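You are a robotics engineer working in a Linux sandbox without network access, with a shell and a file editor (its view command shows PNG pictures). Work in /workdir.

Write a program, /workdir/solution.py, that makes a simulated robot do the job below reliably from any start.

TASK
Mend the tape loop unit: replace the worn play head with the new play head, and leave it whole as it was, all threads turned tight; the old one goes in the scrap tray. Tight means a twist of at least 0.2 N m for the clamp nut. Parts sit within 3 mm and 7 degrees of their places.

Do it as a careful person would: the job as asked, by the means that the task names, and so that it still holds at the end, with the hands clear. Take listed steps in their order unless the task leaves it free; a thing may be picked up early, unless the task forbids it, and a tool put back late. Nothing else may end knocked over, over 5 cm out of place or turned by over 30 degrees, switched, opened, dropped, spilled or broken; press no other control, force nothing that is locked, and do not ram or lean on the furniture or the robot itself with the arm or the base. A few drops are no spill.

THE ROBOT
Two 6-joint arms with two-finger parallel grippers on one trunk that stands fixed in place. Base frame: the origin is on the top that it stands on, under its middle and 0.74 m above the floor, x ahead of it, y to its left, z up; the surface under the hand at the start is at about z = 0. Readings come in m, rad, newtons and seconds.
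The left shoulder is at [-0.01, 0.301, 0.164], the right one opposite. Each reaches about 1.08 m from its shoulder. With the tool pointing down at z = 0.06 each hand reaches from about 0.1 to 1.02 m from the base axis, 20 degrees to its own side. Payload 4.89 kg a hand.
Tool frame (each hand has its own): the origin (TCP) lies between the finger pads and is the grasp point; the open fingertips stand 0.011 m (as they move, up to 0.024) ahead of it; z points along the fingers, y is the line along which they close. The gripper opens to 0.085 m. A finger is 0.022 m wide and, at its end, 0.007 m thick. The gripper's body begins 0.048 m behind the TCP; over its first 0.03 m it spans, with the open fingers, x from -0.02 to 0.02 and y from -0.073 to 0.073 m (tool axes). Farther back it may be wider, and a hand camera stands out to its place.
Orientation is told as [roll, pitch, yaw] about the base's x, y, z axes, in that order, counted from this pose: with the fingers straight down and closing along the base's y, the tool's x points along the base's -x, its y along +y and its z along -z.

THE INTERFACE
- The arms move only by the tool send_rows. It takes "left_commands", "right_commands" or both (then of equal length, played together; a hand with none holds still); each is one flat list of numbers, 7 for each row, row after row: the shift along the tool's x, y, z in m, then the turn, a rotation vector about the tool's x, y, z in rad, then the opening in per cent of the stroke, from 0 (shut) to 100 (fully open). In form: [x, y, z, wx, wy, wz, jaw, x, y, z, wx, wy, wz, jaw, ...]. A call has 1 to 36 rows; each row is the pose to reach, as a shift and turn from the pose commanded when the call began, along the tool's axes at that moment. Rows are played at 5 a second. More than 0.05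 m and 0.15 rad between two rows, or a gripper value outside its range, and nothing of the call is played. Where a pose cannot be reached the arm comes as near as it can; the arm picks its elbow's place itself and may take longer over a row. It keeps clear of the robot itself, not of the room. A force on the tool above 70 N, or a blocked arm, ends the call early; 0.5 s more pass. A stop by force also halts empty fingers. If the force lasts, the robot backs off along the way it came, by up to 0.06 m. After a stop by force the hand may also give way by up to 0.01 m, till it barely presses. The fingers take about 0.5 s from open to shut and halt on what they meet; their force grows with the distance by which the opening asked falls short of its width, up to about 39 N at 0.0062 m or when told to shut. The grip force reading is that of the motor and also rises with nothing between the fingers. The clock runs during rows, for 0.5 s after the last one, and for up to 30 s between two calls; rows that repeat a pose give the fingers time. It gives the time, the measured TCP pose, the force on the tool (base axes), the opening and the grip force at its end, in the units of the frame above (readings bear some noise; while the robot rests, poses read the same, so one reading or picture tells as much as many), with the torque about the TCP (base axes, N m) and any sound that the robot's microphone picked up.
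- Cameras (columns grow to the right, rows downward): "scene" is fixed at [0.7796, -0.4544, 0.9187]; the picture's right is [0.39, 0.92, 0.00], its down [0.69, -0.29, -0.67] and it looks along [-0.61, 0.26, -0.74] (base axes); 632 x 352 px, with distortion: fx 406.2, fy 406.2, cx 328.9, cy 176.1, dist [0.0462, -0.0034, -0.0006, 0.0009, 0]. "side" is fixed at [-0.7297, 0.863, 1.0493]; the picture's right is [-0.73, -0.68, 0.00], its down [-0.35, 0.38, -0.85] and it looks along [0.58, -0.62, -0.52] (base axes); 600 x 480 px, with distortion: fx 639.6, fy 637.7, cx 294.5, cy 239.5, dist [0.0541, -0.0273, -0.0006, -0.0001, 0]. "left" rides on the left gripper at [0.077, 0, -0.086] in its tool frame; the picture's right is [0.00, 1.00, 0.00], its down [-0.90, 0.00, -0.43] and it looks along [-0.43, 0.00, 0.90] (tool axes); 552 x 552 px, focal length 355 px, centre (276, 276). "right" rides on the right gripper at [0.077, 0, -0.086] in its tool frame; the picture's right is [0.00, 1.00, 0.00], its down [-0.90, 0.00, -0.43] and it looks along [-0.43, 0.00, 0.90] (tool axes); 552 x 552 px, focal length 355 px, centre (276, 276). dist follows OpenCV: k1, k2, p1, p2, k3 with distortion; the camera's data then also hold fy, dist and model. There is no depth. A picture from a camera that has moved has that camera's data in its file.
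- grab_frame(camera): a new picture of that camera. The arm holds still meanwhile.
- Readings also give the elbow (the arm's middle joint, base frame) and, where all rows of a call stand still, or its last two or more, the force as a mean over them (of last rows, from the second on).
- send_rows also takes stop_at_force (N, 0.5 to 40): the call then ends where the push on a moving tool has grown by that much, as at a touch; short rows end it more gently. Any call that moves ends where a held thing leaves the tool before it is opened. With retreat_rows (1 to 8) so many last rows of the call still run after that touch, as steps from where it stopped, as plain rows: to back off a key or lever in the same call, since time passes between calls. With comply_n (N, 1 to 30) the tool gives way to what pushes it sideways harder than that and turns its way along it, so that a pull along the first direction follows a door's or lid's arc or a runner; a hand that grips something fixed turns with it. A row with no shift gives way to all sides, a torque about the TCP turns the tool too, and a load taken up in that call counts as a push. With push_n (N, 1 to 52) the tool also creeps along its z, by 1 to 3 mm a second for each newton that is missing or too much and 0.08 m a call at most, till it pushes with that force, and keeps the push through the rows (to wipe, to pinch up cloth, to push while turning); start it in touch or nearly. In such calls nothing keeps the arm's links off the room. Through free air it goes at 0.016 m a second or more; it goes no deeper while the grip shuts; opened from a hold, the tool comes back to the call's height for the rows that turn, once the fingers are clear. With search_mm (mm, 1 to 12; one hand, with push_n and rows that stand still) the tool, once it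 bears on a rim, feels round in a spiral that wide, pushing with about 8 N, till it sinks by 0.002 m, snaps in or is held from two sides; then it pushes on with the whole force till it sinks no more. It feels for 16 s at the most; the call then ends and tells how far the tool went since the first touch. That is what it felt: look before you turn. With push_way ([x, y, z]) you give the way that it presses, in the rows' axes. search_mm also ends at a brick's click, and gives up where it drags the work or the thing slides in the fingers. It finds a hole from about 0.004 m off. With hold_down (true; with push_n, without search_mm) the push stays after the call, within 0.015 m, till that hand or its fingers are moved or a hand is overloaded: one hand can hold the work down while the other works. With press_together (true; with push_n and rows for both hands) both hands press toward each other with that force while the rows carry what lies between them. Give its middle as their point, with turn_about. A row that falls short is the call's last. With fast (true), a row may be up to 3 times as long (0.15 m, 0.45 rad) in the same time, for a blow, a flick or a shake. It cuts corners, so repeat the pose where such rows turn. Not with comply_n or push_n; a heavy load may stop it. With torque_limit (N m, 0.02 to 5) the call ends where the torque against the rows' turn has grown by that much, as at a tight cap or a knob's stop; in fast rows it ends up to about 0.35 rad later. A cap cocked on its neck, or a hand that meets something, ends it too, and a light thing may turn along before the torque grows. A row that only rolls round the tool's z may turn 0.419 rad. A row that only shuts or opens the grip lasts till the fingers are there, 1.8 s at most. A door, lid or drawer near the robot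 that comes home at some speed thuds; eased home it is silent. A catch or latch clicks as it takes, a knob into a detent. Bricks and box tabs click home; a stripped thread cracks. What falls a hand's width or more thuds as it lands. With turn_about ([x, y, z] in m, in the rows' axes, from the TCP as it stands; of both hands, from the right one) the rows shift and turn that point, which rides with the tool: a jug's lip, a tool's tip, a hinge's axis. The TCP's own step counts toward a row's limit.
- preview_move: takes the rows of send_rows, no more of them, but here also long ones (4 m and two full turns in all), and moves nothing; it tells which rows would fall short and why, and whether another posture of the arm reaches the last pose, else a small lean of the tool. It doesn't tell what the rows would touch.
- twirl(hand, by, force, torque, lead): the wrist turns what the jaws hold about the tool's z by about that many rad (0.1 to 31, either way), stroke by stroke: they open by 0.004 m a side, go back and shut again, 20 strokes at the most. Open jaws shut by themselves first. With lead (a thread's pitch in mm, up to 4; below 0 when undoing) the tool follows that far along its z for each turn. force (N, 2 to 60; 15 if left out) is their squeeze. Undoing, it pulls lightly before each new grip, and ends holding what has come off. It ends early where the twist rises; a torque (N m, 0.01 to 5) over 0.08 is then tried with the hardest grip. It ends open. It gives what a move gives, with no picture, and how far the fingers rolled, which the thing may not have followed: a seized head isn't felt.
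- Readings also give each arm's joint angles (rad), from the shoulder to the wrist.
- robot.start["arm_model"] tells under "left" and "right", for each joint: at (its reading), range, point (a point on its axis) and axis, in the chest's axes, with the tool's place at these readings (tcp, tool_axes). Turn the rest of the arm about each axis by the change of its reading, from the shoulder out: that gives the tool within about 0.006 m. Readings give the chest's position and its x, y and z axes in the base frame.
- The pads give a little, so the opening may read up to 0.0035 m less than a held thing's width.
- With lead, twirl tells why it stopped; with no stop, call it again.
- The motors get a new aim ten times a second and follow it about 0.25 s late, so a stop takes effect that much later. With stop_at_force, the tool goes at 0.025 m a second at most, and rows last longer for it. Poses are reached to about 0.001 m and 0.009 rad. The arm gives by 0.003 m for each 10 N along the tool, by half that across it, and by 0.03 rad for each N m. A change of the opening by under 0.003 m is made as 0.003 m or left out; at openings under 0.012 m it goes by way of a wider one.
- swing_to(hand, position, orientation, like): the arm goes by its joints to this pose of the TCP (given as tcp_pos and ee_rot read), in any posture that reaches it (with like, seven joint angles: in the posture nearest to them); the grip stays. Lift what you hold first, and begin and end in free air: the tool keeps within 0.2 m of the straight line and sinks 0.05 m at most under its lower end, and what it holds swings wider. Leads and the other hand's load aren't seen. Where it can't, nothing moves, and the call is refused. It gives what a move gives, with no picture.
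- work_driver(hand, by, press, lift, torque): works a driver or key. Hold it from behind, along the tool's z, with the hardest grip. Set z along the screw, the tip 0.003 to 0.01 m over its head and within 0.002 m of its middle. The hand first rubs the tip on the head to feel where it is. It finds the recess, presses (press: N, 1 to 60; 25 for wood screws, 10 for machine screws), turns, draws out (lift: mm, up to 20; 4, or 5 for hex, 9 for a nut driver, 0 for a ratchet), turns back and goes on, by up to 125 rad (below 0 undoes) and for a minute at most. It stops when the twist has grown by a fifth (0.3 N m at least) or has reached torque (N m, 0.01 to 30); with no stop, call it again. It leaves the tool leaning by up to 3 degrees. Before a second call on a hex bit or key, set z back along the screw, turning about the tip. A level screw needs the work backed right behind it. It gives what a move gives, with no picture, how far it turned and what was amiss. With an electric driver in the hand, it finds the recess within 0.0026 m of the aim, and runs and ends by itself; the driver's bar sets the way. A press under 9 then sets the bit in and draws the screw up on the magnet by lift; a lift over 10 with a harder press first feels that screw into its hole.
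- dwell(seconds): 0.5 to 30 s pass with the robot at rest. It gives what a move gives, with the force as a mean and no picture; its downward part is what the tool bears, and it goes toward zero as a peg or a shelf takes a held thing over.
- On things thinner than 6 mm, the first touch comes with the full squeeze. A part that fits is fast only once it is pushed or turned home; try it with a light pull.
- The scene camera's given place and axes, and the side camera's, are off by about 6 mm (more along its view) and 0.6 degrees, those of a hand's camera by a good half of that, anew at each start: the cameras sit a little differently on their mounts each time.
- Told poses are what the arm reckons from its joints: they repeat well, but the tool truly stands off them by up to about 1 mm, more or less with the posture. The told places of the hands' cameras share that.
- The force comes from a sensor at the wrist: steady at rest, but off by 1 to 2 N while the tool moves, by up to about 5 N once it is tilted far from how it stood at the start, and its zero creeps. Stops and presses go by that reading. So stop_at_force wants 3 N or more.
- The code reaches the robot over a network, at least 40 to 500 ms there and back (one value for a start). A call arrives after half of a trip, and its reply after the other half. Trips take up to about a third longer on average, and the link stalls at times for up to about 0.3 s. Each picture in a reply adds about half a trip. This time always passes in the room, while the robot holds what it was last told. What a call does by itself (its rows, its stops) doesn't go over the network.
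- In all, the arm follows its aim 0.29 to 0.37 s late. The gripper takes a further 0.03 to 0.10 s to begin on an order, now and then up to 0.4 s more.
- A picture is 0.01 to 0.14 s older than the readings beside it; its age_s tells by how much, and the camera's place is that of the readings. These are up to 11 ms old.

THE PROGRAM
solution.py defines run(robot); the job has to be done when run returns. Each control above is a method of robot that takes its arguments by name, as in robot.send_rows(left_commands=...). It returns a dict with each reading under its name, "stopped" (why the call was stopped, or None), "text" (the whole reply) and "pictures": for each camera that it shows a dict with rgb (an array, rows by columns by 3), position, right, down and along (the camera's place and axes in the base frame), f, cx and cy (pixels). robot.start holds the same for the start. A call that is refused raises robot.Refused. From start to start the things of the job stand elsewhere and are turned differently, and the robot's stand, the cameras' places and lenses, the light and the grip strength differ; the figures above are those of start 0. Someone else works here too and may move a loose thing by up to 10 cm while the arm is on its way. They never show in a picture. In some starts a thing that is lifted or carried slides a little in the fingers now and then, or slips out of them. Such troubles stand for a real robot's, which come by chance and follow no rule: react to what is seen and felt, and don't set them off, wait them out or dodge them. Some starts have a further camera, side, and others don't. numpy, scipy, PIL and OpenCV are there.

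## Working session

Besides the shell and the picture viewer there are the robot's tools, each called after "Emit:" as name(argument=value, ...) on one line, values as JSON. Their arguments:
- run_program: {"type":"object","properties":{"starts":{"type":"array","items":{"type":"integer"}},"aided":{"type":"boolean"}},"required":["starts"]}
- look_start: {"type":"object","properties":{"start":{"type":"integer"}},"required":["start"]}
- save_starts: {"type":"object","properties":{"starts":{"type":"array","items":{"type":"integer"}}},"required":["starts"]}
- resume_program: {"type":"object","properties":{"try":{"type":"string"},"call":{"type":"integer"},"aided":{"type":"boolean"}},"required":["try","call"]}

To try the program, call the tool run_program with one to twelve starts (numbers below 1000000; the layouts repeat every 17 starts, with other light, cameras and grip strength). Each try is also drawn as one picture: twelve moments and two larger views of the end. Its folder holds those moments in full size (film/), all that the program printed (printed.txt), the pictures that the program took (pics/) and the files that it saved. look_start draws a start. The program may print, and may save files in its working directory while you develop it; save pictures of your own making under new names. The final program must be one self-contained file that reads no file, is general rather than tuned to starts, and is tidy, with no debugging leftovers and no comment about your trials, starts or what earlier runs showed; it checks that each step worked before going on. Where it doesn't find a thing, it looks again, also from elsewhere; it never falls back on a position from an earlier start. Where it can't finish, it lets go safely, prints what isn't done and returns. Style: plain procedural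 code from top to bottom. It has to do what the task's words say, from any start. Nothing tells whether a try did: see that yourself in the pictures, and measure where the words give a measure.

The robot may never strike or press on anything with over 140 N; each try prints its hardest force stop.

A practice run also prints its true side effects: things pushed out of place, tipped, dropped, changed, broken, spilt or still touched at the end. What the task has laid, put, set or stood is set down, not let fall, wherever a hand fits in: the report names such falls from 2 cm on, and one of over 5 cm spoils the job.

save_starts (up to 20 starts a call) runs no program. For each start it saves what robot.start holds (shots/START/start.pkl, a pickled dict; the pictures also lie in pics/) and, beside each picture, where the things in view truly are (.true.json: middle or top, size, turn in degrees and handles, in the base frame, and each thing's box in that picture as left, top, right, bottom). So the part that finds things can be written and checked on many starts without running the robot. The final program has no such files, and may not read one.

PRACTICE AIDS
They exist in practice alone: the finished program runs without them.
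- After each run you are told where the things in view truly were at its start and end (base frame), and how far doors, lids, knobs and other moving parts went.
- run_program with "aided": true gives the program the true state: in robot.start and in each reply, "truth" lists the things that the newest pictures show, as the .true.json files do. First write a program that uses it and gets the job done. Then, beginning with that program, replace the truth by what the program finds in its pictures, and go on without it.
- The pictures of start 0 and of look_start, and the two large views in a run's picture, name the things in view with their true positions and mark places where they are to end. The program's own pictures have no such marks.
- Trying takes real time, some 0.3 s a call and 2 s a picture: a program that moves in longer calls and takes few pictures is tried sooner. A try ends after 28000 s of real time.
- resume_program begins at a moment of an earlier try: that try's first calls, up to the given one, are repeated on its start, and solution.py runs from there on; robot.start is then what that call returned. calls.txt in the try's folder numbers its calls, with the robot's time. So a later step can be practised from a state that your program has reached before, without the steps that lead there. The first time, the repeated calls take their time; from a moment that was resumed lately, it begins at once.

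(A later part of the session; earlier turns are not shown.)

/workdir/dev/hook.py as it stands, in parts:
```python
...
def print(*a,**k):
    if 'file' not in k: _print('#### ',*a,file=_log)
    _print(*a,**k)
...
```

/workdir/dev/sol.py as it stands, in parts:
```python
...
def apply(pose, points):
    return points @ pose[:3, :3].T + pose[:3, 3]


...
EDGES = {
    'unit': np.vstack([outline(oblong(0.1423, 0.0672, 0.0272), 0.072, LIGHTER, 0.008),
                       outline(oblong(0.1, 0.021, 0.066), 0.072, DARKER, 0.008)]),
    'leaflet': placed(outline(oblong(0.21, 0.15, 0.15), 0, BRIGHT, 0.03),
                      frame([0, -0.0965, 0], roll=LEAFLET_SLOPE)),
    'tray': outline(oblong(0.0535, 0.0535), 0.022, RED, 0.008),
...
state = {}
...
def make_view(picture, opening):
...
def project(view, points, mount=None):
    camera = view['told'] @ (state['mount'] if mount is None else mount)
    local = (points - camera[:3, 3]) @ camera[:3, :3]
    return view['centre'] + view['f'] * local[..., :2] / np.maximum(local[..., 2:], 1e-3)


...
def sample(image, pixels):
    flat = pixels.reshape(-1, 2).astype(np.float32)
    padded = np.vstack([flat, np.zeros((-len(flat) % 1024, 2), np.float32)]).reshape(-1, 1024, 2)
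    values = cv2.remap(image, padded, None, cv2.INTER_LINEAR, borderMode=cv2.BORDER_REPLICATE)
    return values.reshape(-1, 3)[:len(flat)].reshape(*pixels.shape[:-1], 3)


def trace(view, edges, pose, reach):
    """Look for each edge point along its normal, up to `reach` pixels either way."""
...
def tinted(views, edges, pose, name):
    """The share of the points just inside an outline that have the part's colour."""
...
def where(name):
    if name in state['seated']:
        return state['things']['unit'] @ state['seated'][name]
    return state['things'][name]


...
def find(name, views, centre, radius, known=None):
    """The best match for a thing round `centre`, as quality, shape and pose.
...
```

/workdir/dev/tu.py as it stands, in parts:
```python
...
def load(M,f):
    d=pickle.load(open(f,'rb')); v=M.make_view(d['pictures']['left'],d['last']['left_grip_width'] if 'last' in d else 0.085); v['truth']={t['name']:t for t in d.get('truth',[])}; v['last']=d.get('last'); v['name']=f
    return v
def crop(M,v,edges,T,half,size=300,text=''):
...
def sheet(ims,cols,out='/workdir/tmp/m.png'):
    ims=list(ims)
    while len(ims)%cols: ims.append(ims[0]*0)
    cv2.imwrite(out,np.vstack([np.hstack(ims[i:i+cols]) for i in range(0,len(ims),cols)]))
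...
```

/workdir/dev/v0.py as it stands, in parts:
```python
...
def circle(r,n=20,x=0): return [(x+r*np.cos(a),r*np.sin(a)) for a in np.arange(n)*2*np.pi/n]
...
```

```bash
cd /workdir; grep -v "preview" runs/014_start4/log.txt | cut -c1-190 | sed -e 's/left\b//' | awk '/STEP remove right nut/{skip=1} /STEP remove bar/{skip=0} !skip' | grep -v "wind_back\|turn_nut" | head -150
```

```text
==== STEP park_right_arm t 0.0
1 t5 move<park_right_arm 20  [0.2, -235.4, 599.7] [-0.0, 1.2] F [-0.3, -0.5, 0.1] T 0.02 w 85.3  
==== STEP take_stock t 4.9
3 t8 survey<take_stock 8  [549.7, 350.0, 420.1] [0.3, -0.0] F [0.3, 0.3, 1.1] T 0.01 w 85.3  
4 look<survey<take_stock PIC 1
6 t10 survey<take_stock 6  [359.8, 330.3, 419.9] [0.2, -0.0] F [0.4, 0.1, 0.3] T -0.03 w 85.3  
7 look<survey<take_stock PIC 2
9 t13 survey<take_stock 9  [301.0, -0.7, 420.7] [0.15, 0.0] F [0.3, 0.6, 0.6] T 0.01 w 85.3  
10 look<survey<take_stock PIC 3
12 t15 survey<take_stock 7  [270.7, -220.5, 360.3] [0.15, 0.0] F [-0.2, 0.6, 0.7] T 0.0 w 85.3  
13 look<survey<take_stock PIC 4
   FIND unit r 0.45 q 0.65 unit [204.5, 128.3, 0.0] -85.7 ERR [-1.5, 4.2] 0.3 tilt 0 0.4s
   FIND leaflet r 0.45 q 0.63 leaflet [492.0, 107.1, 0.0] -96.2  0.7s
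15 t20 travel<take_stock 16  [208.9, 81.7, 226.7] [0.1, 1.65] F [0.0, -0.7, -0.3] T -0.01 w 85.3  
16 look<take_stock PIC 5
18 t24 travel<take_stock 16  [188.7, 127.2, 227.3] [0.09, 0.07] F [-0.1, -0.6, -0.2] T -0.02 w 85.3  
19 look<take_stock PIC 6
21 t29 travel<take_stock 16  [201.7, 174.9, 226.6] [0.1, -1.49] F [0.0, -0.5, 0.0] T -0.01 w 85.3  
22 look<take_stock PIC 7
24 t33 travel<take_stock 16  [220.9, 129.7, 227.0] [0.1, -3.06] F [-0.5, 0.1, 0.2] T -0.02 w 85.3  
25 look<take_stock PIC 8
   FIND leaflet r 0.5 q 0.77 leaflet [492.9, 103.4, 0.0] -95.9 ERR [0.9, -0.6] 0.1 tilt 0 0.7s
   FIND tray r 0.5 q 0.84 tray [241.3, -212.0, 0.0] 31.1 ERR [-0.7, -1.0] 0.1 tilt 0 0.8s
   FIND pad r 0.5 q 0.97 pad [224.8, 392.6, 0.0] 86.7 ERR [-0.2, -0.4] -0.3 tilt 0 2.4s
   FIND new head r 0.15 q 0.92 head [272.7, 373.7, 0.0] 62.0 ERR [-0.3, -0.3] -0.0 tilt 0 1.7s
==== STEP ready_new_head t 32.8
27 t44 travel<look_at<ready_new_head 24  [279.9, 371.8, 103.8] [0.2, -0.22] F [0.7, -0.2, 0.1] T -0.02 w 85.3  
28 look<look_at<ready_new_head PIC 9
30 t47 travel<look_at<ready_new_head 8  [278.8, 375.9, 103.3] [0.2, 0.38] F [0.0, 0.1, -0.1] T -0.01 w 85.3  
31 look<look_at<ready_new_head PIC 10
   FIND new head r 0.12 q 0.98 head [273.1, 374.0, 0.0] 62.0 ERR [0.1, 0.0] -0.0 tilt 0 0.7s
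39 t50 travel<go_over<take 8  [277.0, 380.2, 92.6] [0.35, 1.09] F [-0.1, -0.2, 0.2] T -0.01 w 85.3  
40 look<confirm<take PIC 11
   FIND new head r 0.02 q 0.97 head [273.1, 373.7, 0.0] 61.8 ERR [0.1, -0.3] -0.2 tilt 0 0.0s
41 t52 move<line_up<take 2  [277.0, 380.3, 92.6] [0.35, 1.08] F [0.2, -0.3, 0.5] T -0.02 w 40.0  
42 t55 move<take<ready_new_head 10 {'stop_at_force': 5} [276.9, 380.3, 42.5] [0.35, 1.08] F [-0.1, -0.1, 0.7] T 0.02 w 40.0  
43 t56 set_opening<take<ready_new_head 1  [276.9, 380.3, 42.6] [0.35, 1.08] F [-0.1, 0.0, 0.7] T 0.02 w 18.0  
44 t58 move<rise<ready_new_head 4  [276.9, 380.3, 74.3] [0.35, 1.08] F [-0.5, 0.1, -0.5] T 0.0 w 18.0 IH [-1.0, -0.0, -1.0] y0 t0 
46 t61 travel<bring_over<lay_down 12  [327.6, 389.9, 68.1] [0.35, 0.0] F [-0.2, 0.7, 0.4] T 0.01 w 18.0 IH [-1.0, 0.0, 0.0] y-0 t0 
47 t62 move<line_up<lower_onto 2  [327.6, 389.9, 68.1] [0.35, 0.0] F [-0.2, 0.4, 0.4] T 0.0 w 18.0 IH [-1.0, 0.0, 0.0] y-0 t0 
48 t65 move<lower_onto<lay_down 12 {'stop_at_force': 4} [327.7, 389.7, 42.4] [0.35, 0.0] F [0.2, 0.5, 1.9] T -0.01 w 18.0 IH [-1.0, 0.0, -1.0] y-0 t0 stopped in row 11 ( hand): the force
49 t66 set_opening<release<lay_down 1  [327.7, 389.6, 42.4] [0.35, -0.0] F [0.1, -0.1, 1.0] T -0.02 w 29.5  
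50 t68 move<rise<release 3  [327.3, 390.2, 77.0] [0.35, -0.0] F [0.5, 0.2, 0.0] T -0.01 w 29.5  
52 t70 travel<look_at<ready_new_head 4  [327.1, 389.8, 104.3] [0.2, -0.12] F [0.9, -0.1, 0.6] T -0.01 w 85.0  
53 look<look_at<ready_new_head PIC 12
55 t72 travel<look_at<ready_new_head 8  [326.8, 393.4, 103.8] [0.2, 0.48] F [-0.2, 0.0, 0.7] T -0.03 w 85.0  
56 look<look_at<ready_new_head PIC 13
   FIND new head r 0.12 q 0.98 head [320.4, 389.3, 0.0] 0.2 ERR [-0.6, -0.7] 0.2 tilt 0 0.8s
58 t76 travel<go_over<ready_new_head 8  [320.4, 388.9, 90.1] [0.0, 0.0] F [-0.3, -0.2, 0.5] T 0.01 w 85.0  
==== STEP remove cover t 75.9
60 t80 travel<go_over<take 17  [204.8, 124.3, 180.6] [0.0, -1.5] F [0.1, -0.2, -0.1] T 0.0 w 85.0  
61 look<confirm<take PIC 14
   FIND unit r 0.02 q 0.90 unit [206.2, 123.6, 0.0] -85.9 ERR [0.2, -0.5] 0.1 tilt 0 0.0s
62 t81 move<line_up<take 2  [206.5, 123.1, 180.4] [-0.0, -1.5] F [-0.1, -0.5, 0.0] T -0.01 w 85.0  
63 t84 move<take<take_out 11 {'stop_at_force': 5} [206.5, 123.1, 127.6] [-0.0, -1.5] F [-0.2, -0.6, 0.4] T 0.02 w 85.0  
64 t86 set_opening<take<take_out 1  [206.2, 123.2, 128.3] [-0.0, -1.5] F [-0.8, 0.0, 3.7] T -0.03 w 51.8  
65 t88 move<take_out<remove 7  [205.8, 123.3, 139.3] [-0.0, -1.5] F [0.2, -0.3, -1.4] T -0.03 w 51.8 IH [0.0, 0.0, -1.0] y-0 t0 heard: pop
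66 t92 move<rise<take_out 13  [206.8, 123.4, 213.3] [-0.0, -1.5] F [0.2, -0.1, -1.1] T -0.03 w 51.8 IH [0.0, 0.0, -1.0] y-0 t0 
68 t100 travel<bring_over<lay_down 35  [560.7, 468.7, 80.9] [-0.0, -1.57] F [-1.0, -0.4, -0.7] T 0.0 w 51.8 IH [1.0, 0.0, -1.0] y0 t0 
69 t101 move<line_up<lower_onto 2  [560.6, 468.7, 81.0] [-0.0, -1.57] F [-0.8, -0.1, -0.5] T 0.0 w 51.8 IH [1.0, -1.0, -1.0] y0 t0 
70 t104 move<lower_onto<lay_down 12 {'stop_at_force': 4} [559.9, 469.1, 56.0] [-0.0, -1.57] F [-0.6, -0.6, 2.6] T -0.05 w 51.8 IH [0.0, 0.0, -1.0] y0 t0 stopped in row 11 ( hand): the fo
71 t105 set_opening<release<lay_down 1  [559.9, 469.2, 55.9] [-0.0, -1.57] F [-0.3, -0.2, 0.5] T -0.02 w 82.4  
72 t107 move<rise<release 4  [559.8, 469.3, 108.9] [-0.0, -1.57] F [-0.2, -0.5, -0.8] T -0.01 w 82.4  
==== STEP remove  nut t 106.8
74 t110 travel<go_over<take 14  [200.4, 201.9, 191.9] [0.0, -0.72] F [-0.1, 0.1, -0.2] T 0.0 w 85.3  
75 look<confirm<take PIC 15
   FIND unit r 0.02 q 0.96 unit [206.0, 123.7, 0.0] -85.9 ERR [-0.0, -0.5] 0.1 tilt 0 0.0s
76 t112 move<line_up<take 2  [199.8, 201.1, 191.7] [0.0, -0.72] F [-0.3, -0.1, -0.6] T 0.0 w 40.3  
77 t114 move<take<take_out 10 {'stop_at_force': 5} [200.8, 201.4, 142.4] [0.0, -0.72] F [-0.3, 0.1, 0.6] T 0.0 w 40.0  
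78 t116 set_opening<take<take_out 1  [201.0, 201.6, 142.5] [0.0, -0.72] F [0.5, 1.5, 0.3] T -0.13 w 24.8  
94 t161 move<unscrew<take_out 1  [200.8, 201.8, 146.5] [-0.0, 2.43] F [0.8, -0.7, -8.9] T -0.02 w 24.5 IH [-1.0, 0.0, -0.0] y0 t0 
95 t162 move<unscrew<take_out 1  [200.8, 201.8, 146.5] [-0.0, 2.43] F [-1.3, 0.6, 0.1] T -0.02 w 24.5 IH [-1.0, 0.0, -0.0] y0 t0 
99 t172 move<unscrew<take_out 1  [200.7, 201.7, 147.6] [-0.0, 2.43] F [0.9, -0.8, -9.2] T 0.0 w 24.8 IH [-1.0, 0.0, -0.0] y0 t0 
100 t172 move<unscrew<take_out 1  [200.7, 201.7, 147.6] [-0.0, 2.43] F [-1.3, 0.1, -0.2] T 0.0 w 24.8 IH [-1.0, 0.0, -0.0] y0 t0 
104 t183 move<unscrew<take_out 1  [200.6, 201.5, 151.4] [-0.01, 2.43] F [-1.2, -0.2, -0.9] T 0.0 w 24.8 IH [-1.0, 0.0, -1.0] y0 t1 
105 t185 move<take_out<remove 7  [200.5, 201.6, 163.7] [-0.0, 2.43] F [-0.3, 0.0, -0.8] T -0.01 w 24.8 IH [-1.0, 0.0, -1.0] y0 t1 
106 t186 move<rise<take_out 4  [200.6, 201.5, 182.2] [-0.01, 2.43] F [-0.4, 0.5, -0.5] T -0.03 w 24.8 IH [-1.0, 0.0, -1.0] y0 t1 
108 t192 travel<bring_over<lay_down 26  [360.4, 320.5, 52.6] [-0.01, 0.0] F [-1.1, -0.5, -0.1] T 0.0 w 24.8 IH [-1.0, -1.0, -1.0] y0 t1 
109 t194 move<line_up<lower_onto 2  [360.4, 320.5, 52.5] [-0.0, 0.0] F [-1.2, -0.1, -0.1] T 0.0 w 24.8 IH [-1.0, -1.0, -1.0] y0 t1 
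110 t197 move<lower_onto<lay_down 13 {'stop_at_force': 4} [360.4, 319.6, 25.1] [-0.0, 0.0] F [-0.3, -0.2, 1.2] T 0.0 w 24.8 IH [-1.0, 0.0, -1.0] y0 t0 stopped in row 12 ( hand): the forc
111 t198 set_opening<release<lay_down 1  [360.1, 319.6, 24.8] [-0.01, -0.0] F [-0.6, -0.2, 0.5] T 0.0 w 37.1  
112 t199 move<rise<release 4  [360.0, 319.6, 74.3] [-0.01, -0.0] F [-0.2, 0.1, -0.6] T -0.02 w 37.1  
==== STEP remove bar t 291.2
152 t295 travel<go_over<take 15  [206.5, 122.9, 182.6] [0.0, -1.5] F [0.1, 0.2, -0.4] T 0.0 w 85.3  
153 look<confirm<take PIC 17
   FIND unit r 0.02 q 0.97 unit [206.3, 123.9, 0.0] -85.9 ERR [0.2, -0.2] 0.1 tilt 0 0.0s
154 t297 move<line_up<take 2  [207.3, 123.7, 182.6] [0.0, -1.5] F [0.2, 0.1, -0.6] T -0.01 w 36.4  
155 t300 move<take<take_out 10 {'stop_at_force': 5} [206.3, 123.6, 133.0] [0.0, -1.5] F [-0.2, -0.1, 0.8] T -0.02 w 36.4  
156 t301 set_opening<take<take_out 1  [206.3, 123.6, 133.1] [0.0, -1.5] F [-0.3, 0.1, 1.0] T -0.02 w 18.0  
157 t303 move<take_out<remove 7  [206.5, 123.4, 145.4] [0.0, -1.5] F [-0.6, 0.1, -1.4] T 0.0 w 18.0 IH [0.0, -0.0, -0.0] y-0 t0 
158 t305 move<rise<take_out 7  [206.5, 123.5, 182.2] [0.0, -1.5] F [-0.2, -0.2, -0.9] T 0.0 w 18.0 IH [0.0, -0.0, -0.0] y-0 t0 
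160 t311 travel<bring_over<lay_down 26  [320.3, 460.1, 56.4] [0.0, 0.0] F [0.2, -0.2, -0.7] T -0.01 w 18.0 IH [0.0, -0.0, -0.0] y-0 t0 
161 t312 move<line_up<lower_onto 2  [320.3, 460.0, 56.5] [0.0, 0.0] F [0.1, -0.2, -0.6] T -0.01 w 18.0 IH [0.0, 0.0, -0.0] y-0 t0 
162 t315 move<lower_onto<lay_down 14 {'stop_at_force': 4} [320.3, 459.9, 25.0] [-0.0, -0.0] F [-1.6, -0.5, 0.9] T 0.0 w 18.0 IH [0.0, 0.0, -1.0] y0 t0 stopped in row 13 ( hand): the forc
163 t316 set_opening<release<lay_down 1  [320.3, 459.9, 25.0] [-0.0, -0.0] F [-0.5, -0.3, 0.3] T -0.01 w 29.9  
164 t318 move<rise<release 4  [320.0, 459.6, 74.2] [-0.0, -0.0] F [-0.3, -0.6, 0.1] T -0.02 w 29.9  
==== STEP remove shield t 318.1
166 t322 travel<go_over<take 15  [206.3, 124.1, 180.6] [0.0, -1.5] F [-0.2, 0.8, 0.1] T -0.02 w 85.0  
167 look<confirm<take PIC 18
   FIND unit r 0.02 q 0.97 unit [206.0, 124.0, 0.0] -85.9 ERR [-0.0, -0.2] 0.1 tilt 0 0.0s
168 t324 move<line_up<take 2  [206.4, 124.2, 180.6] [0.0, -1.5] F [-0.3, 0.7, 0.3] T -0.02 w 46.1  
169 t327 move<take<take_out 12 {'stop_at_force': 5} [206.6, 123.9, 123.0] [0.0, -1.5] F [-0.1, -0.5, 0.4] T 0.0 w 46.1  
170 t329 set_opening<take<take_out 1  [206.6, 123.9, 123.0] [0.0, -1.5] F [-0.2, -0.4, 0.4] T 0.0 w 28.8  
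171 t331 move<take_out<remove 7  [206.3, 123.9, 134.6] [0.0, -1.5] F [-0.1, 0.6, -0.8] T 0.02 w 28.8 IH [0.0, -0.0, 0.0] y-0 t0 
172 t333 move<rise<take_out 9  [206.0, 124.3, 182.9] [0.0, -1.5] F [-0.7, 0.0, -0.9] T -0.01 w 28.8 IH [-0.0, 0.0, 0.0] y-0 t0 
174 t340 travel<bring_over<lay_down 27  [300.9, 519.6, 51.5] [-0.0, 0.0] F [-0.3, 0.1, -0.1] T -0.02 w 28.8 IH [-0.0, 0.0, -0.0] y0 t0 
175 t341 move<line_up<lower_onto 2  [300.0, 520.0, 51.3] [-0.0, 0.0] F [-0.4, -0.2, 0.3] T 0.01 w 28.8 IH [-0.0, 0.0, -0.0] y0 t0 
176 t344 move<lower_onto<lay_down 12 {'stop_at_force': 4} [300.1, 520.0, 26.1] [-0.0, 0.0] F [-0.4, -0.7, 1.4] T 0.0 w 28.8 IH [0.0, 0.0, -0.0] y0 t0 stopped in row 11 ( hand): the force
177 t345 set_opening<release<lay_down 1  [300.2, 520.1, 26.1] [-0.0, 0.0] F [0.0, -0.3, 0.1] T -0.01 w 40.7  
178 t347 move<rise<release 2  [300.1, 520.0, 54.8] [-0.0, 0.0] F [-0.3, -0.4, 0.2] T 0.01 w 40.7  
==== STEP scrap_worn_head t 346.6
180 t351 travel<go_over<take 16  [208.4, 87.6, 179.9] [0.0, 0.07] F [0.0, 0.5, -0.2] T -0.02 w 85.0  
181 look<confirm<take PIC 19
   FIND unit r 0.02 q 0.92 unit [205.9, 123.8, 0.0] -85.9 ERR [-0.1, -0.4] 0.1 tilt 0 0.0s
182 t353 move<line_up<take 2  [208.7, 87.3, 179.8] [0.0, 0.08] F [-0.4, 0.5, -0.2] T 0.0 w 30.2  
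183 t356 move<take<take_out 13 {'stop_at_force': 5} [208.7, 87.5, 116.2] [0.0, 0.07] F [0.0, 0.0, 0.3] T 0.0 w 30.2  
184 t357 set_opening<take<take_out 1  [208.7, 87.8, 116.1] [0.0, 0.07] F [-0.1, 0.1, 0.1] T 0.0 w 18.0  
185 t359 move<take_out<scrap_worn_head 7  [208.6, 87.7, 127.6] [0.0, 0.07] F [-0.5, 0.2, -0.7] T -0.03 w 18.0 IH [-1.0, 0.0, -1.0] y0 t0 
186 t362 move<rise<take_out 12  [208.7, 87.9, 197.2] [0.0, 0.07] F [-0.2, -0.3, -0.6] T -0.02 w 18.0 IH [-1.0, 0.0, 0.0] y0 t0 
188 t367 travel<bring_over<scrap_worn_head 19  [241.7, -212.0, 133.6] [0.0, -1.03] F [0.0, 0.5, -0.1] T 0.0 w 18.0 IH [-0.0, 0.0, -1.0] y-0 t0 
189 look<confirm<scrap_worn_head PIC 20
   FIND tray r 0.02 q 0.68 tray [241.5, -208.5, 0.0] 31.3 ERR [-0.5, 2.5] 0.3 tilt 0 0.0s
190 t368 move<line_up<lower_onto 2  [241.8, -208.2, 133.5] [0.0, -1.03] F [-0.3, -0.3, -0.1] T 0.0 w 18.0 IH [-1.0, -0.0, 0.0] y-0 t0 
191 t376 move<lower_onto<scrap_worn_head 34 {'stop_at_force': 4} [241.7, -208.8, 44.1] [0.0, -1.03] F [0.0, -0.8, 1.7] T -0.01 w 18.0 IH [-0.0, 0.0, -0.0] y-0 t0 stopped in row 33 ( hand
192 t377 set_opening<release<scrap_worn_head 1  [241.6, -208.7, 44.0] [0.0, -1.03] F [-0.3, -0.5, 0.8] T -0.01 w 29.5  
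193 t378 move<rise<release 3  [241.2, -208.5, 78.3] [0.0, -1.03] F [-0.4, -0.2, -0.6] T -0.02 w 29.5  
==== STEP refit new head t 378.2
195 t384 travel<go_over<take 22  [319.7, 389.1, 90.7] [0.01, 0.0] F [0.3, 0.4, 0.0] T -0.01 w 85.3  
196 look<confirm<take PIC 21
   FIND new head r 0.02 q 0.56 head [320.2, 389.8, 0.0] 0.6 ERR [-0.8, -0.2] 0.6 tilt 0 0.0s
197 t386 move<line_up<take 2  [319.9, 389.6, 90.3] [0.0, 0.01] F [0.3, 0.2, 0.5] T -0.01 w 30.2  
198 t388 move<take<fit_in 11 {'stop_at_force': 5} [320.7, 389.8, 40.2] [0.0, 0.01] F [-0.3, 0.2, 0.5] T -0.02 w 30.2  
199 t390 set_opening<take<fit_in 1  [320.7, 389.8, 40.2] [-0.0, 0.01] F [0.2, 0.1, 0.5] T -0.01 w 18.0  
200 t391 move<rise<fit_in 3  [320.1, 389.8, 60.3] [0.0, 0.01] F [-0.3, 0.0, -1.0] T -0.01 w 18.0 IH [-0.0, 0.0, 0.0] y0 t0 
202 t397 travel<bring_over<fit_in 25  [208.9, 87.2, 197.0] [-0.0, 0.07] F [-0.2, 0.6, -0.7] T -0.02 w 18.0 IH [-1.0, -0.0, -0.0] y-0 t0 
203 look<confirm<fit_in PIC 22
   FIND unit r 0.02 q 0.42 unit [206.0, 123.9, 0.0] -85.9 ERR [-0.1, -0.3] 0.1 tilt 0 0.0s
204 t398 move<line_up<fit_in 2  [209.5, 88.4, 197.0] [-0.0, 0.07] F [-0.4, 0.1, -0.3] T 0.0 w 18.0 IH [-1.0, -0.0, -0.0] y-0 t0 
205 t405 move<fit_in<refit 29 {'stop_at_force': 4} [209.4, 88.1, 116.0] [-0.0, 0.07] F [-0.5, -0.5, 1.7] T 0.0 w 18.0 IH [-0.0, -0.0, -0.0] y-0 t0 stopped in row 29 ( hand): the force on
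206 t407 refit 6 {'push_n': 12} [209.4, 88.0, 116.0] [-0.0, 0.07] F [-2.8, 1.9, 12.1] T 0.02 w 18.0 IH [-0.0, -0.0, -0.0] y-0 t0 
207 t409 set_opening<release<refit 1  [209.3, 87.9, 112.4] [0.0, 0.07] F [-0.4, -0.7, 0.7] T 0.0 w 29.5  
208 t410 move<rise<release 5  [208.9, 88.5, 177.6] [0.0, 0.07] F [-0.3, 0.2, -0.5] T -0.02 w 29.5  
==== STEP refit shield t 410.4
210 t414 travel<go_over<take 16  [300.6, 519.8, 76.1] [-0.0, 0.0] F [-0.4, -0.5, -0.4] T 0.0 w 85.0  
211 look<confirm<take PIC 23
   FIND shield r 0.02 q 0.69 shield [299.6, 519.5, 0.0] -0.5 ERR [-0.4, -0.5] -0.5 tilt 0 0.0s
212 t416 move<line_up<take 2  [300.7, 519.7, 76.1] [-0.0, -0.01] F [-0.3, -0.4, -0.4] T 0.0 w 46.1  
213 t419 move<take<fit_in 11 {'stop_at_force': 5} [300.4, 519.0, 25.8] [-0.0, -0.01] F [0.0, -0.1, -0.1] T 0.01 w 46.1  
214 t420 set_opening<take<fit_in 1  [299.9, 519.4, 25.9] [0.0, -0.01] F [0.1, 0.2, 0.7] T 0.0 w 28.8  
215 t421 move<rise<fit_in 3  [299.9, 519.3, 46.5] [0.0, -0.01] F [0.0, -0.5, -0.7] T -0.02 w 28.8 IH [1.0, -0.0, 0.0] y0 t0 
```

```bash
cd /workdir; cat > dev/lg.sh <<'E'
#!/bin/sh
# lg.sh dir from-regex nlines
awk -v pat="$2" '$0~pat{on=1} on' /workdir/runs/$1/log.txt | grep -v "wind_back\|line_up" | sed -e 's/stopped in row [0-9]* (left hand): the force.*/STOP/' -e "s/'//g" -e 's/, / /g' -e 's/stop_at_force/saf/' -e 's/move<//' -e 's/\.0\b//g' | cut -c1-${4:-170} | head -${3:-30}
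E
chmod +x dev/lg.sh; dev/lg.sh 014_start4 "STEP refit shield" 22 260| tail -14; echo; grep FIND runs/014_start4/log.txt | tail -12 | head -4; echo; dev/lg.sh 014_start7 "STEP scrap" 9; dev/lg.sh 014_start7 "STEP refit right nut" 12; echo; dev/lg.sh 014_start0 "STEP ready" 40 | grep -v PIC; grep FIND runs/014_start2/log.txt
```

```text
218 look<confirm<fit_in PIC 24
   FIND unit r 0.02 q 0.70 unit [205.7 128.4 0] -85.9 ERR [-0.4 4.3] 0.1 tilt 0 0.0s
220 t433 fit_in<refit 22 {saf: 4} [205.2 127.3 131.9] [-0 -1.5] F [-0.5 0.1 1.3] T 0.01 w 28.8 IH [0 -0 0] y-0 t0 STOP
221 t451 fit_in<refit 3 {push_n: 6 search_mm: 4} [207.1 131.2 129.8] [-0.03 -1.55] F [-0.1 0.6 4.5] T 0 w 28.8 IH [0 0 0] y-0 t3 the left tool went since the first touch: [0.0011 0.0033 -0.0017]
222 t452 fit_in<refit 5 {saf: 4} [207.2 131.2 129.2] [-0.03 -1.55] F [-0.5 -0.2 -0.4] T -0.01 w 28.8 IH [0 -0 -0] y0 t4 STOP
223 t454 rise<fit_in 10  [207.1 131.1 185] [-0.02 -1.55] F [-0.2 -0.2 -1] T 0 w 28.8 IH [1 -0 1] y-0 t3 
225 t456 travel<bring_over<fit_in 4  [205.6 128.1 183.3] [0 -1.5] F [-0.1 0.3 -1.2] T -0.02 w 28.8 IH [1 1 -0] y0 t2 
226 look<confirm<fit_in PIC 25
   FIND unit r 0.02 q 0.70 unit [206 128.1 0] -85.8 ERR [0 3.9] 0.2 tilt 0 0.0s
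228 t462 fit_in<refit 23 {saf: 4} [206.1 127.2 132.7] [0 -1.5] F [0 0.4 1.3] T 0 w 28.8 IH [0 -0 2] y0 t2 STOP
229 t479 fit_in<refit 3 {push_n: 6 search_mm: 4} [203.8 130.8 129.6] [-0.03 -1.53] F [-1 0.4 4.3] T -0.01 w 28.8 IH [1 -0 2] y0 t6 the left tool went since the first touch: [-0.0024 0.0038 -0.0029]
230 t480 fit_in<refit 5 {saf: 4} [203.6 131.6 129.5] [-0.04 -1.52] F [0.7 -0.4 0.8] T 0.03 w 28.8 IH [-0 0 2] y0 t6 STOP
231 t483 rise<fit_in 10  [204 131.5 184.4] [-0.02 -1.52] F [-0.4 0 -0.6] T -0.01 w 28.8 IH [1 0 3] y0 t6 
233 t485 travel<bring_over<fit_in 4  [206.6 127.4 182.6] [0 -1.5] F [-0.3 0 -0.4] T -0.01 w 28.8 IH [0 -0 2] y0 t4 

   FIND right nut r 0.02 q 0.35 nut [389.9, 369.8, 0.0] -109.0 ERR [-1.1, -0.2] -3.0 tilt 0 0.0s
   FIND right nut r 0.13 q 0.98 nut [390.4, 369.7, 0.0] -109.0 ERR [-0.6, -0.3] -3.0 tilt 0 0.2s
   FIND right nut r 0.02 q 0.36 nut [390.3, 370.2, 0.0] -109.0 ERR [-0.7, 0.2] -3.0 tilt 0 0.0s
   FIND right nut r 0.13 q 0.98 nut [390.4, 369.6, 0.0] -109.0 ERR [-0.6, -0.4] -3.0 tilt 0 0.2s

==== STEP scrap_worn_head t 372.7
195 t377 travel<go_over<take 17  [163.9 53.7 183.3] [0 0.12] F [-0.1 0 -0.5] T -0.02 w 85.3  
196 look<confirm<take PIC 22
   FIND unit r 0.02 q 0.95 unit [159.4 89.2 0] -83.1 ERR [-0.7 0.6] -0.1 tilt 0 0.0s
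198 t382 take<take_out 14 {saf: 5} [163.9 53.5 123] [0 0.12] F [-0.2 -1.1 -0.2] T -0.01 w 29.9  STOP
####  Trying again as the fingers met something on their way to the worn head.
199 t384 rise 6  [164 53.8 181.1] [0 0.12] F [-0.1 -0.9 -1] T -0.03 w 29.9  
201 t386 travel<go_over<take 4  [164 53.7 180.8] [0 0.12] F [-0.2 -1.2 -0.8] T -0.02 w 85.3  
202 look<confirm<take PIC 23
==== STEP refit right nut t 661.3
323 t665 travel<go_over<take 14  [319.9 440.2 76] [0 -1] F [-0.3 -1.1 -0.2] T -0.01 w 84.7  
324 look<confirm<take PIC 38
   FIND right nut r 0.02 q 0.00 nut [0 0 0] -0 ERR [-301 -300] 24 tilt 0 0.0s
326 t668 travel<look_at<hunt 12  [318.3 439.3 143.3] [0.2 0.08] F [-0.3 -0.7 -0.8] T -0.06 w 84.7  
327 look<look_at<hunt PIC 39
329 t671 travel<look_at<hunt 8  [318.5 438.7 143] [0.2 0.78] F [-0.6 0.1 -0.2] T -0.02 w 84.7  
330 look<look_at<hunt PIC 40
   FIND right nut r 0.13 q 0.98 nut [284.7 372.4 0] -101.9 ERR [-0.3 0.4] -4.9 tilt 0 0.2s
####  Trying again as the right nut was not where it had been.
331 t672 rise 1  [318.5 438.8 142.9] [0.2 0.78] F [-0.4 0.3 0] T -0.01 w 84.7  
332 reachable<route<travel preview: left hand would fall short: row 17 (row 17: the arm would meet the robots body; short by 0.023 m and 0 rad;

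==== STEP ready_new_head t 34.6
27 t46 travel<look_at<ready_new_head 22  [167.3 179.4 104.1] [0.2 -0.6] F [-0.7 -0.5 -0.5] T -0.02 w 85.2  
30 t49 travel<look_at<ready_new_head 8  [168.2 184.4 104.4] [0.2 -0] F [-0.3 -0.4 -0.5] T 0 w 85.2  
   FIND new head r 0.12 q 0.80 head on its face [161.2 184.4 0] -174.6 ERR [1.2 1.4] 1.4 tilt 90 0.7s
32 reachable<route<travel preview: left hand would fall short: row 29 (row 29: the arm would meet the robots body; short by 0.037 m and 0 rad;
33 reachable<route<travel preview: left hand would fall short: row 29 (row 29: the arm would meet the robots body; short by 0.037 m and 0 rad;
34 reachable<route<travel preview: left hand would fall short: row 29 (row 29: the arm would meet the robots body; short by 0.037 m and 0 rad;
35 reachable<route<travel preview: left hand would fall short: row 27 (row 27: the arm would meet the robots body; short by 0.045 m and 0 rad;
36 reachable<route<travel preview: left hand would fall short: row 27 (row 27: the arm would meet the robots body; short by 0.045 m and 0 rad;
37 reachable<route<travel preview: left hand would fall short: row 27 (row 27: the arm would meet the robots body; short by 0.045 m and 0 rad;
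38 reachable<route<travel preview: left hand would fall short: row 29 (row 29: the arm would meet the robots body; short by 0.025 m and 0 rad;
39 reachable<route<travel preview: left hand would fall short: row 29 (row 29: the arm would meet the robots body; short by 0.025 m and 0 rad;
40 reachable<route<travel preview: left hand would fall short: row 29 (row 29: the arm would meet the robots body; short by 0.025 m and 0 rad;
41 reachable<route<travel preview: left hand would fall short: row 11 (row 11: the arm would meet the robots body; short by 0.049 m and 0 rad;
42 reachable<route<travel preview: left hand would fall short: row 11 (row 11: the arm would meet the robots body; short by 0.049 m and 0 rad;
43 reachable<route<travel preview: left hand would fall short: row 7 8 9 10 11 12 13 (row 7: the arm would meet the robots body; short by 
44 reachable<route<travel preview: left hand would fall short: row 27 (row 27: the arm would meet the robots body; short by 0.039 m and 0 rad;
45 reachable<route<travel preview: left hand would fall short: row 27 (row 27: the arm would meet the robots body; short by 0.039 m and 0 rad;
46 reachable<route<travel preview: left hand would fall short: row 27 (row 27: the arm would meet the robots body; short by 0.039 m and 0 rad;
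48 t58 travel<go_over<take 26  [164.4 184.3 76.8] [-0 -3.05] F [-0.2 -0.4 -0.2] T 0 w 85.2  
   FIND new head r 0.02 q 0.72 head on its face [161.3 184.4 0] -176.5 ERR [1.3 1.4] -0.5 tilt 90 0.0s
51 t62 take<ready_new_head 10 {saf: 5} [164.3 184.6 26.9] [0 -3.08] F [-0.3 -0.2 0.1] T 0.03 w 40.4  
52 t63 set_opening<take<ready_new_head 1  [164.3 184.6 26.9] [0 -3.08] F [-0.4 -0.3 0.5] T 0.02 w 18  
53 t65 rise<ready_new_head 4  [163.9 184.9 59.7] [0 -3.08] F [-0.3 -0.1 -0.7] T -0.01 w 18 IH [-1 1 -1] y-1 t90 
55 t69 travel<bring_over<lay_down 14  [300.1 163 56.5] [-0 -1.57] F [-0.3 -0.4 -0.2] T 0.01 w 18 IH [-1 -0 -1] y0 t89 
57 t73 lower_onto<lay_down 14 {saf: 4} [300.3 162.9 26.6] [0 -1.57] F [0.1 -0.3 1] T 0.02 w 18 IH [-1 -0 -1] y0 t90 STOP
58 t74 set_opening<release<lay_down 1  [300.2 163 26.6] [0 -1.57] F [-0.4 -0.2 0.1] T 0.03 w 29.6  
59 t76 rise<release 3  [299.9 162.9 62] [0 -1.57] F [-0.1 -0.2 -0.5] T -0.02 w 29.6  
61 t79 travel<look_at<ready_new_head 10  [306.7 156.1 103.8] [0.2 -0.59] F [-0.3 -0.4 -1.2] T -0.01 w 85.2  
64 t81 travel<look_at<ready_new_head 8  [307.1 160 104.3] [0.2 0] F [0.1 -0.9 -0.3] T -0.01 w 85.2  
   FIND new head r 0.12 q 0.98 head on its face [303.9 159 0] -90 ERR [1.9 -0] -0 tilt 90 0.7s
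67 t86 travel<go_over<take 16  [304.1 152.9 79.3] [0.4 -1.57] F [-0.8 -0.9 -0.6] T -0.02 w 85.2  
   FIND new head r 0.02 q 0.70 head on its face [304.1 159.1 0] -89.4 ERR [2.1 0.1] 0.6 tilt 90 0.0s
70 t91 take<ready_new_head 10 {saf: 5} [304.1 153.1 29.8] [0.4 -1.56] F [-1 -0.6 -0.7] T -0.03 w 40.4  
   FIND unit r 0.45 q 0.40 unit [162.1, 97.7, 0.0] -91.9 ERR [-2.9, -1.7] 0.1 tilt 0 0.4s
   FIND leaflet r 0.45 q 0.32 leaflet [438.9, -32.8, 0.0] -77.9 ERR [-1.1, -1.8] -0.9 tilt 0 0.6s
   FIND leaflet r 0.45 q 0.32 leaflet [439.5, -31.3, 0.0] -78.0  1.2s
```

```bash
cd /workdir/dev; cat >> tu.py <<'E'
def loadv(M,run,n,restore=True):
    f=f'/workdir/runs/{run}/v{n:03d}'; d=pickle.load(open(f+'.pkl','rb')); p=dict(d['pic'],rgb=cv2.imread(f+'.png')[:,:,::-1])
    v=M.make_view(p,d['width']); v['truth']=d['truth']; v['st']=d['state']; v['tcp']=d['tcp']
    if restore: M.state.update(pickle.loads(pickle.dumps(d['state'])))
    return v
def full(M,v,edges,T,size=552,text=''):
    im=np.ascontiguousarray((255*(v['rgb'][::-1,::-1,::-1]/255)**.7).astype(np.uint8)); im=cv2.resize(im,(size,size),interpolation=cv2.INTER_CUBIC); k=size/552
    t=M.trace(v,edges,T,2)
    for i,p in enumerate((551.5-M.project(v,M.apply(T,edges[:,:3])))*k):
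        if np.abs(p).max()<1e4: cv2.circle(im,(int(p[0]),int(p[1])),1,(0,255,0) if t['weights'][i]>.3 and abs(t['offsets'][i])<1.2 else (0,0,255) if t['seen'][i] else (255,0,0),-1)
    cv2.putText(im,text,(3,14),0,.45,(255,255,0),1)
    return im
E
grep -n "right nut r 0.02" -B1 ../runs/014_start4/log.txt | head -2; cat > t7.py <<'E'
from tu import *
import sol as M
from sol import *
ims=[]
for run,n,name in (('014_start4',24,'unit'),('014_start4',22,'unit'),('014_start4',18,'unit'),('014_start4',21,'new head'),('014_start4',-1,'right nut'),('014_start4',23,'shield')):
    if n<0:
        L=open(f'../runs/{run}/log.txt').read().split('\n'); i=[i for i,l in enumerate(L) if 'right nut r 0.02' in l][0]; n=int(L[i-1].split()[-1])
    v=loadv(M,run,n); k=where(name); q,sh,T=find(name,[v],k[:3,3],.02,k)
    print(name,q,tinted([v],EDGES[sh],T,name),sample(v['tone'],project(v,apply(T,np.array([.005,0,EDGES[sh][0,2]]))))-state['wood'])
    ims.append(full(M,v,EDGES[sh],k,530) if name=='unit' else crop(M,v,EDGES[sh],T,.03 if name!='shield' else .07,530))
sheet(ims,3)
E
python3 t7.py
```

```text
344-335 look<confirm<take PIC 37
345:   FIND right nut r 0.02 q 0.35 nut [389.9, 369.8, 0.0] -109.0 ERR [-1.1, -0.2] -3.0 tilt 0 0.0s
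unit 0.7028112449799198 1.0 [-0.61  0.52  0.18]
unit 0.42168674698795183 1.0 [-1.91 -0.96 -0.5 ]
unit 0.9654926333511085 1.0 [-1.99 -0.02 -0.16]
new head 0.5604702225736072 0.65625 [-0.75  0.21  0.04]
right nut 0.34911052295139855 0.42857142857142855 [-0.9   0.11  0.02]
shield 0.6858678955453149 0.746031746031746 [-1.47  0.   -0.  ]
```

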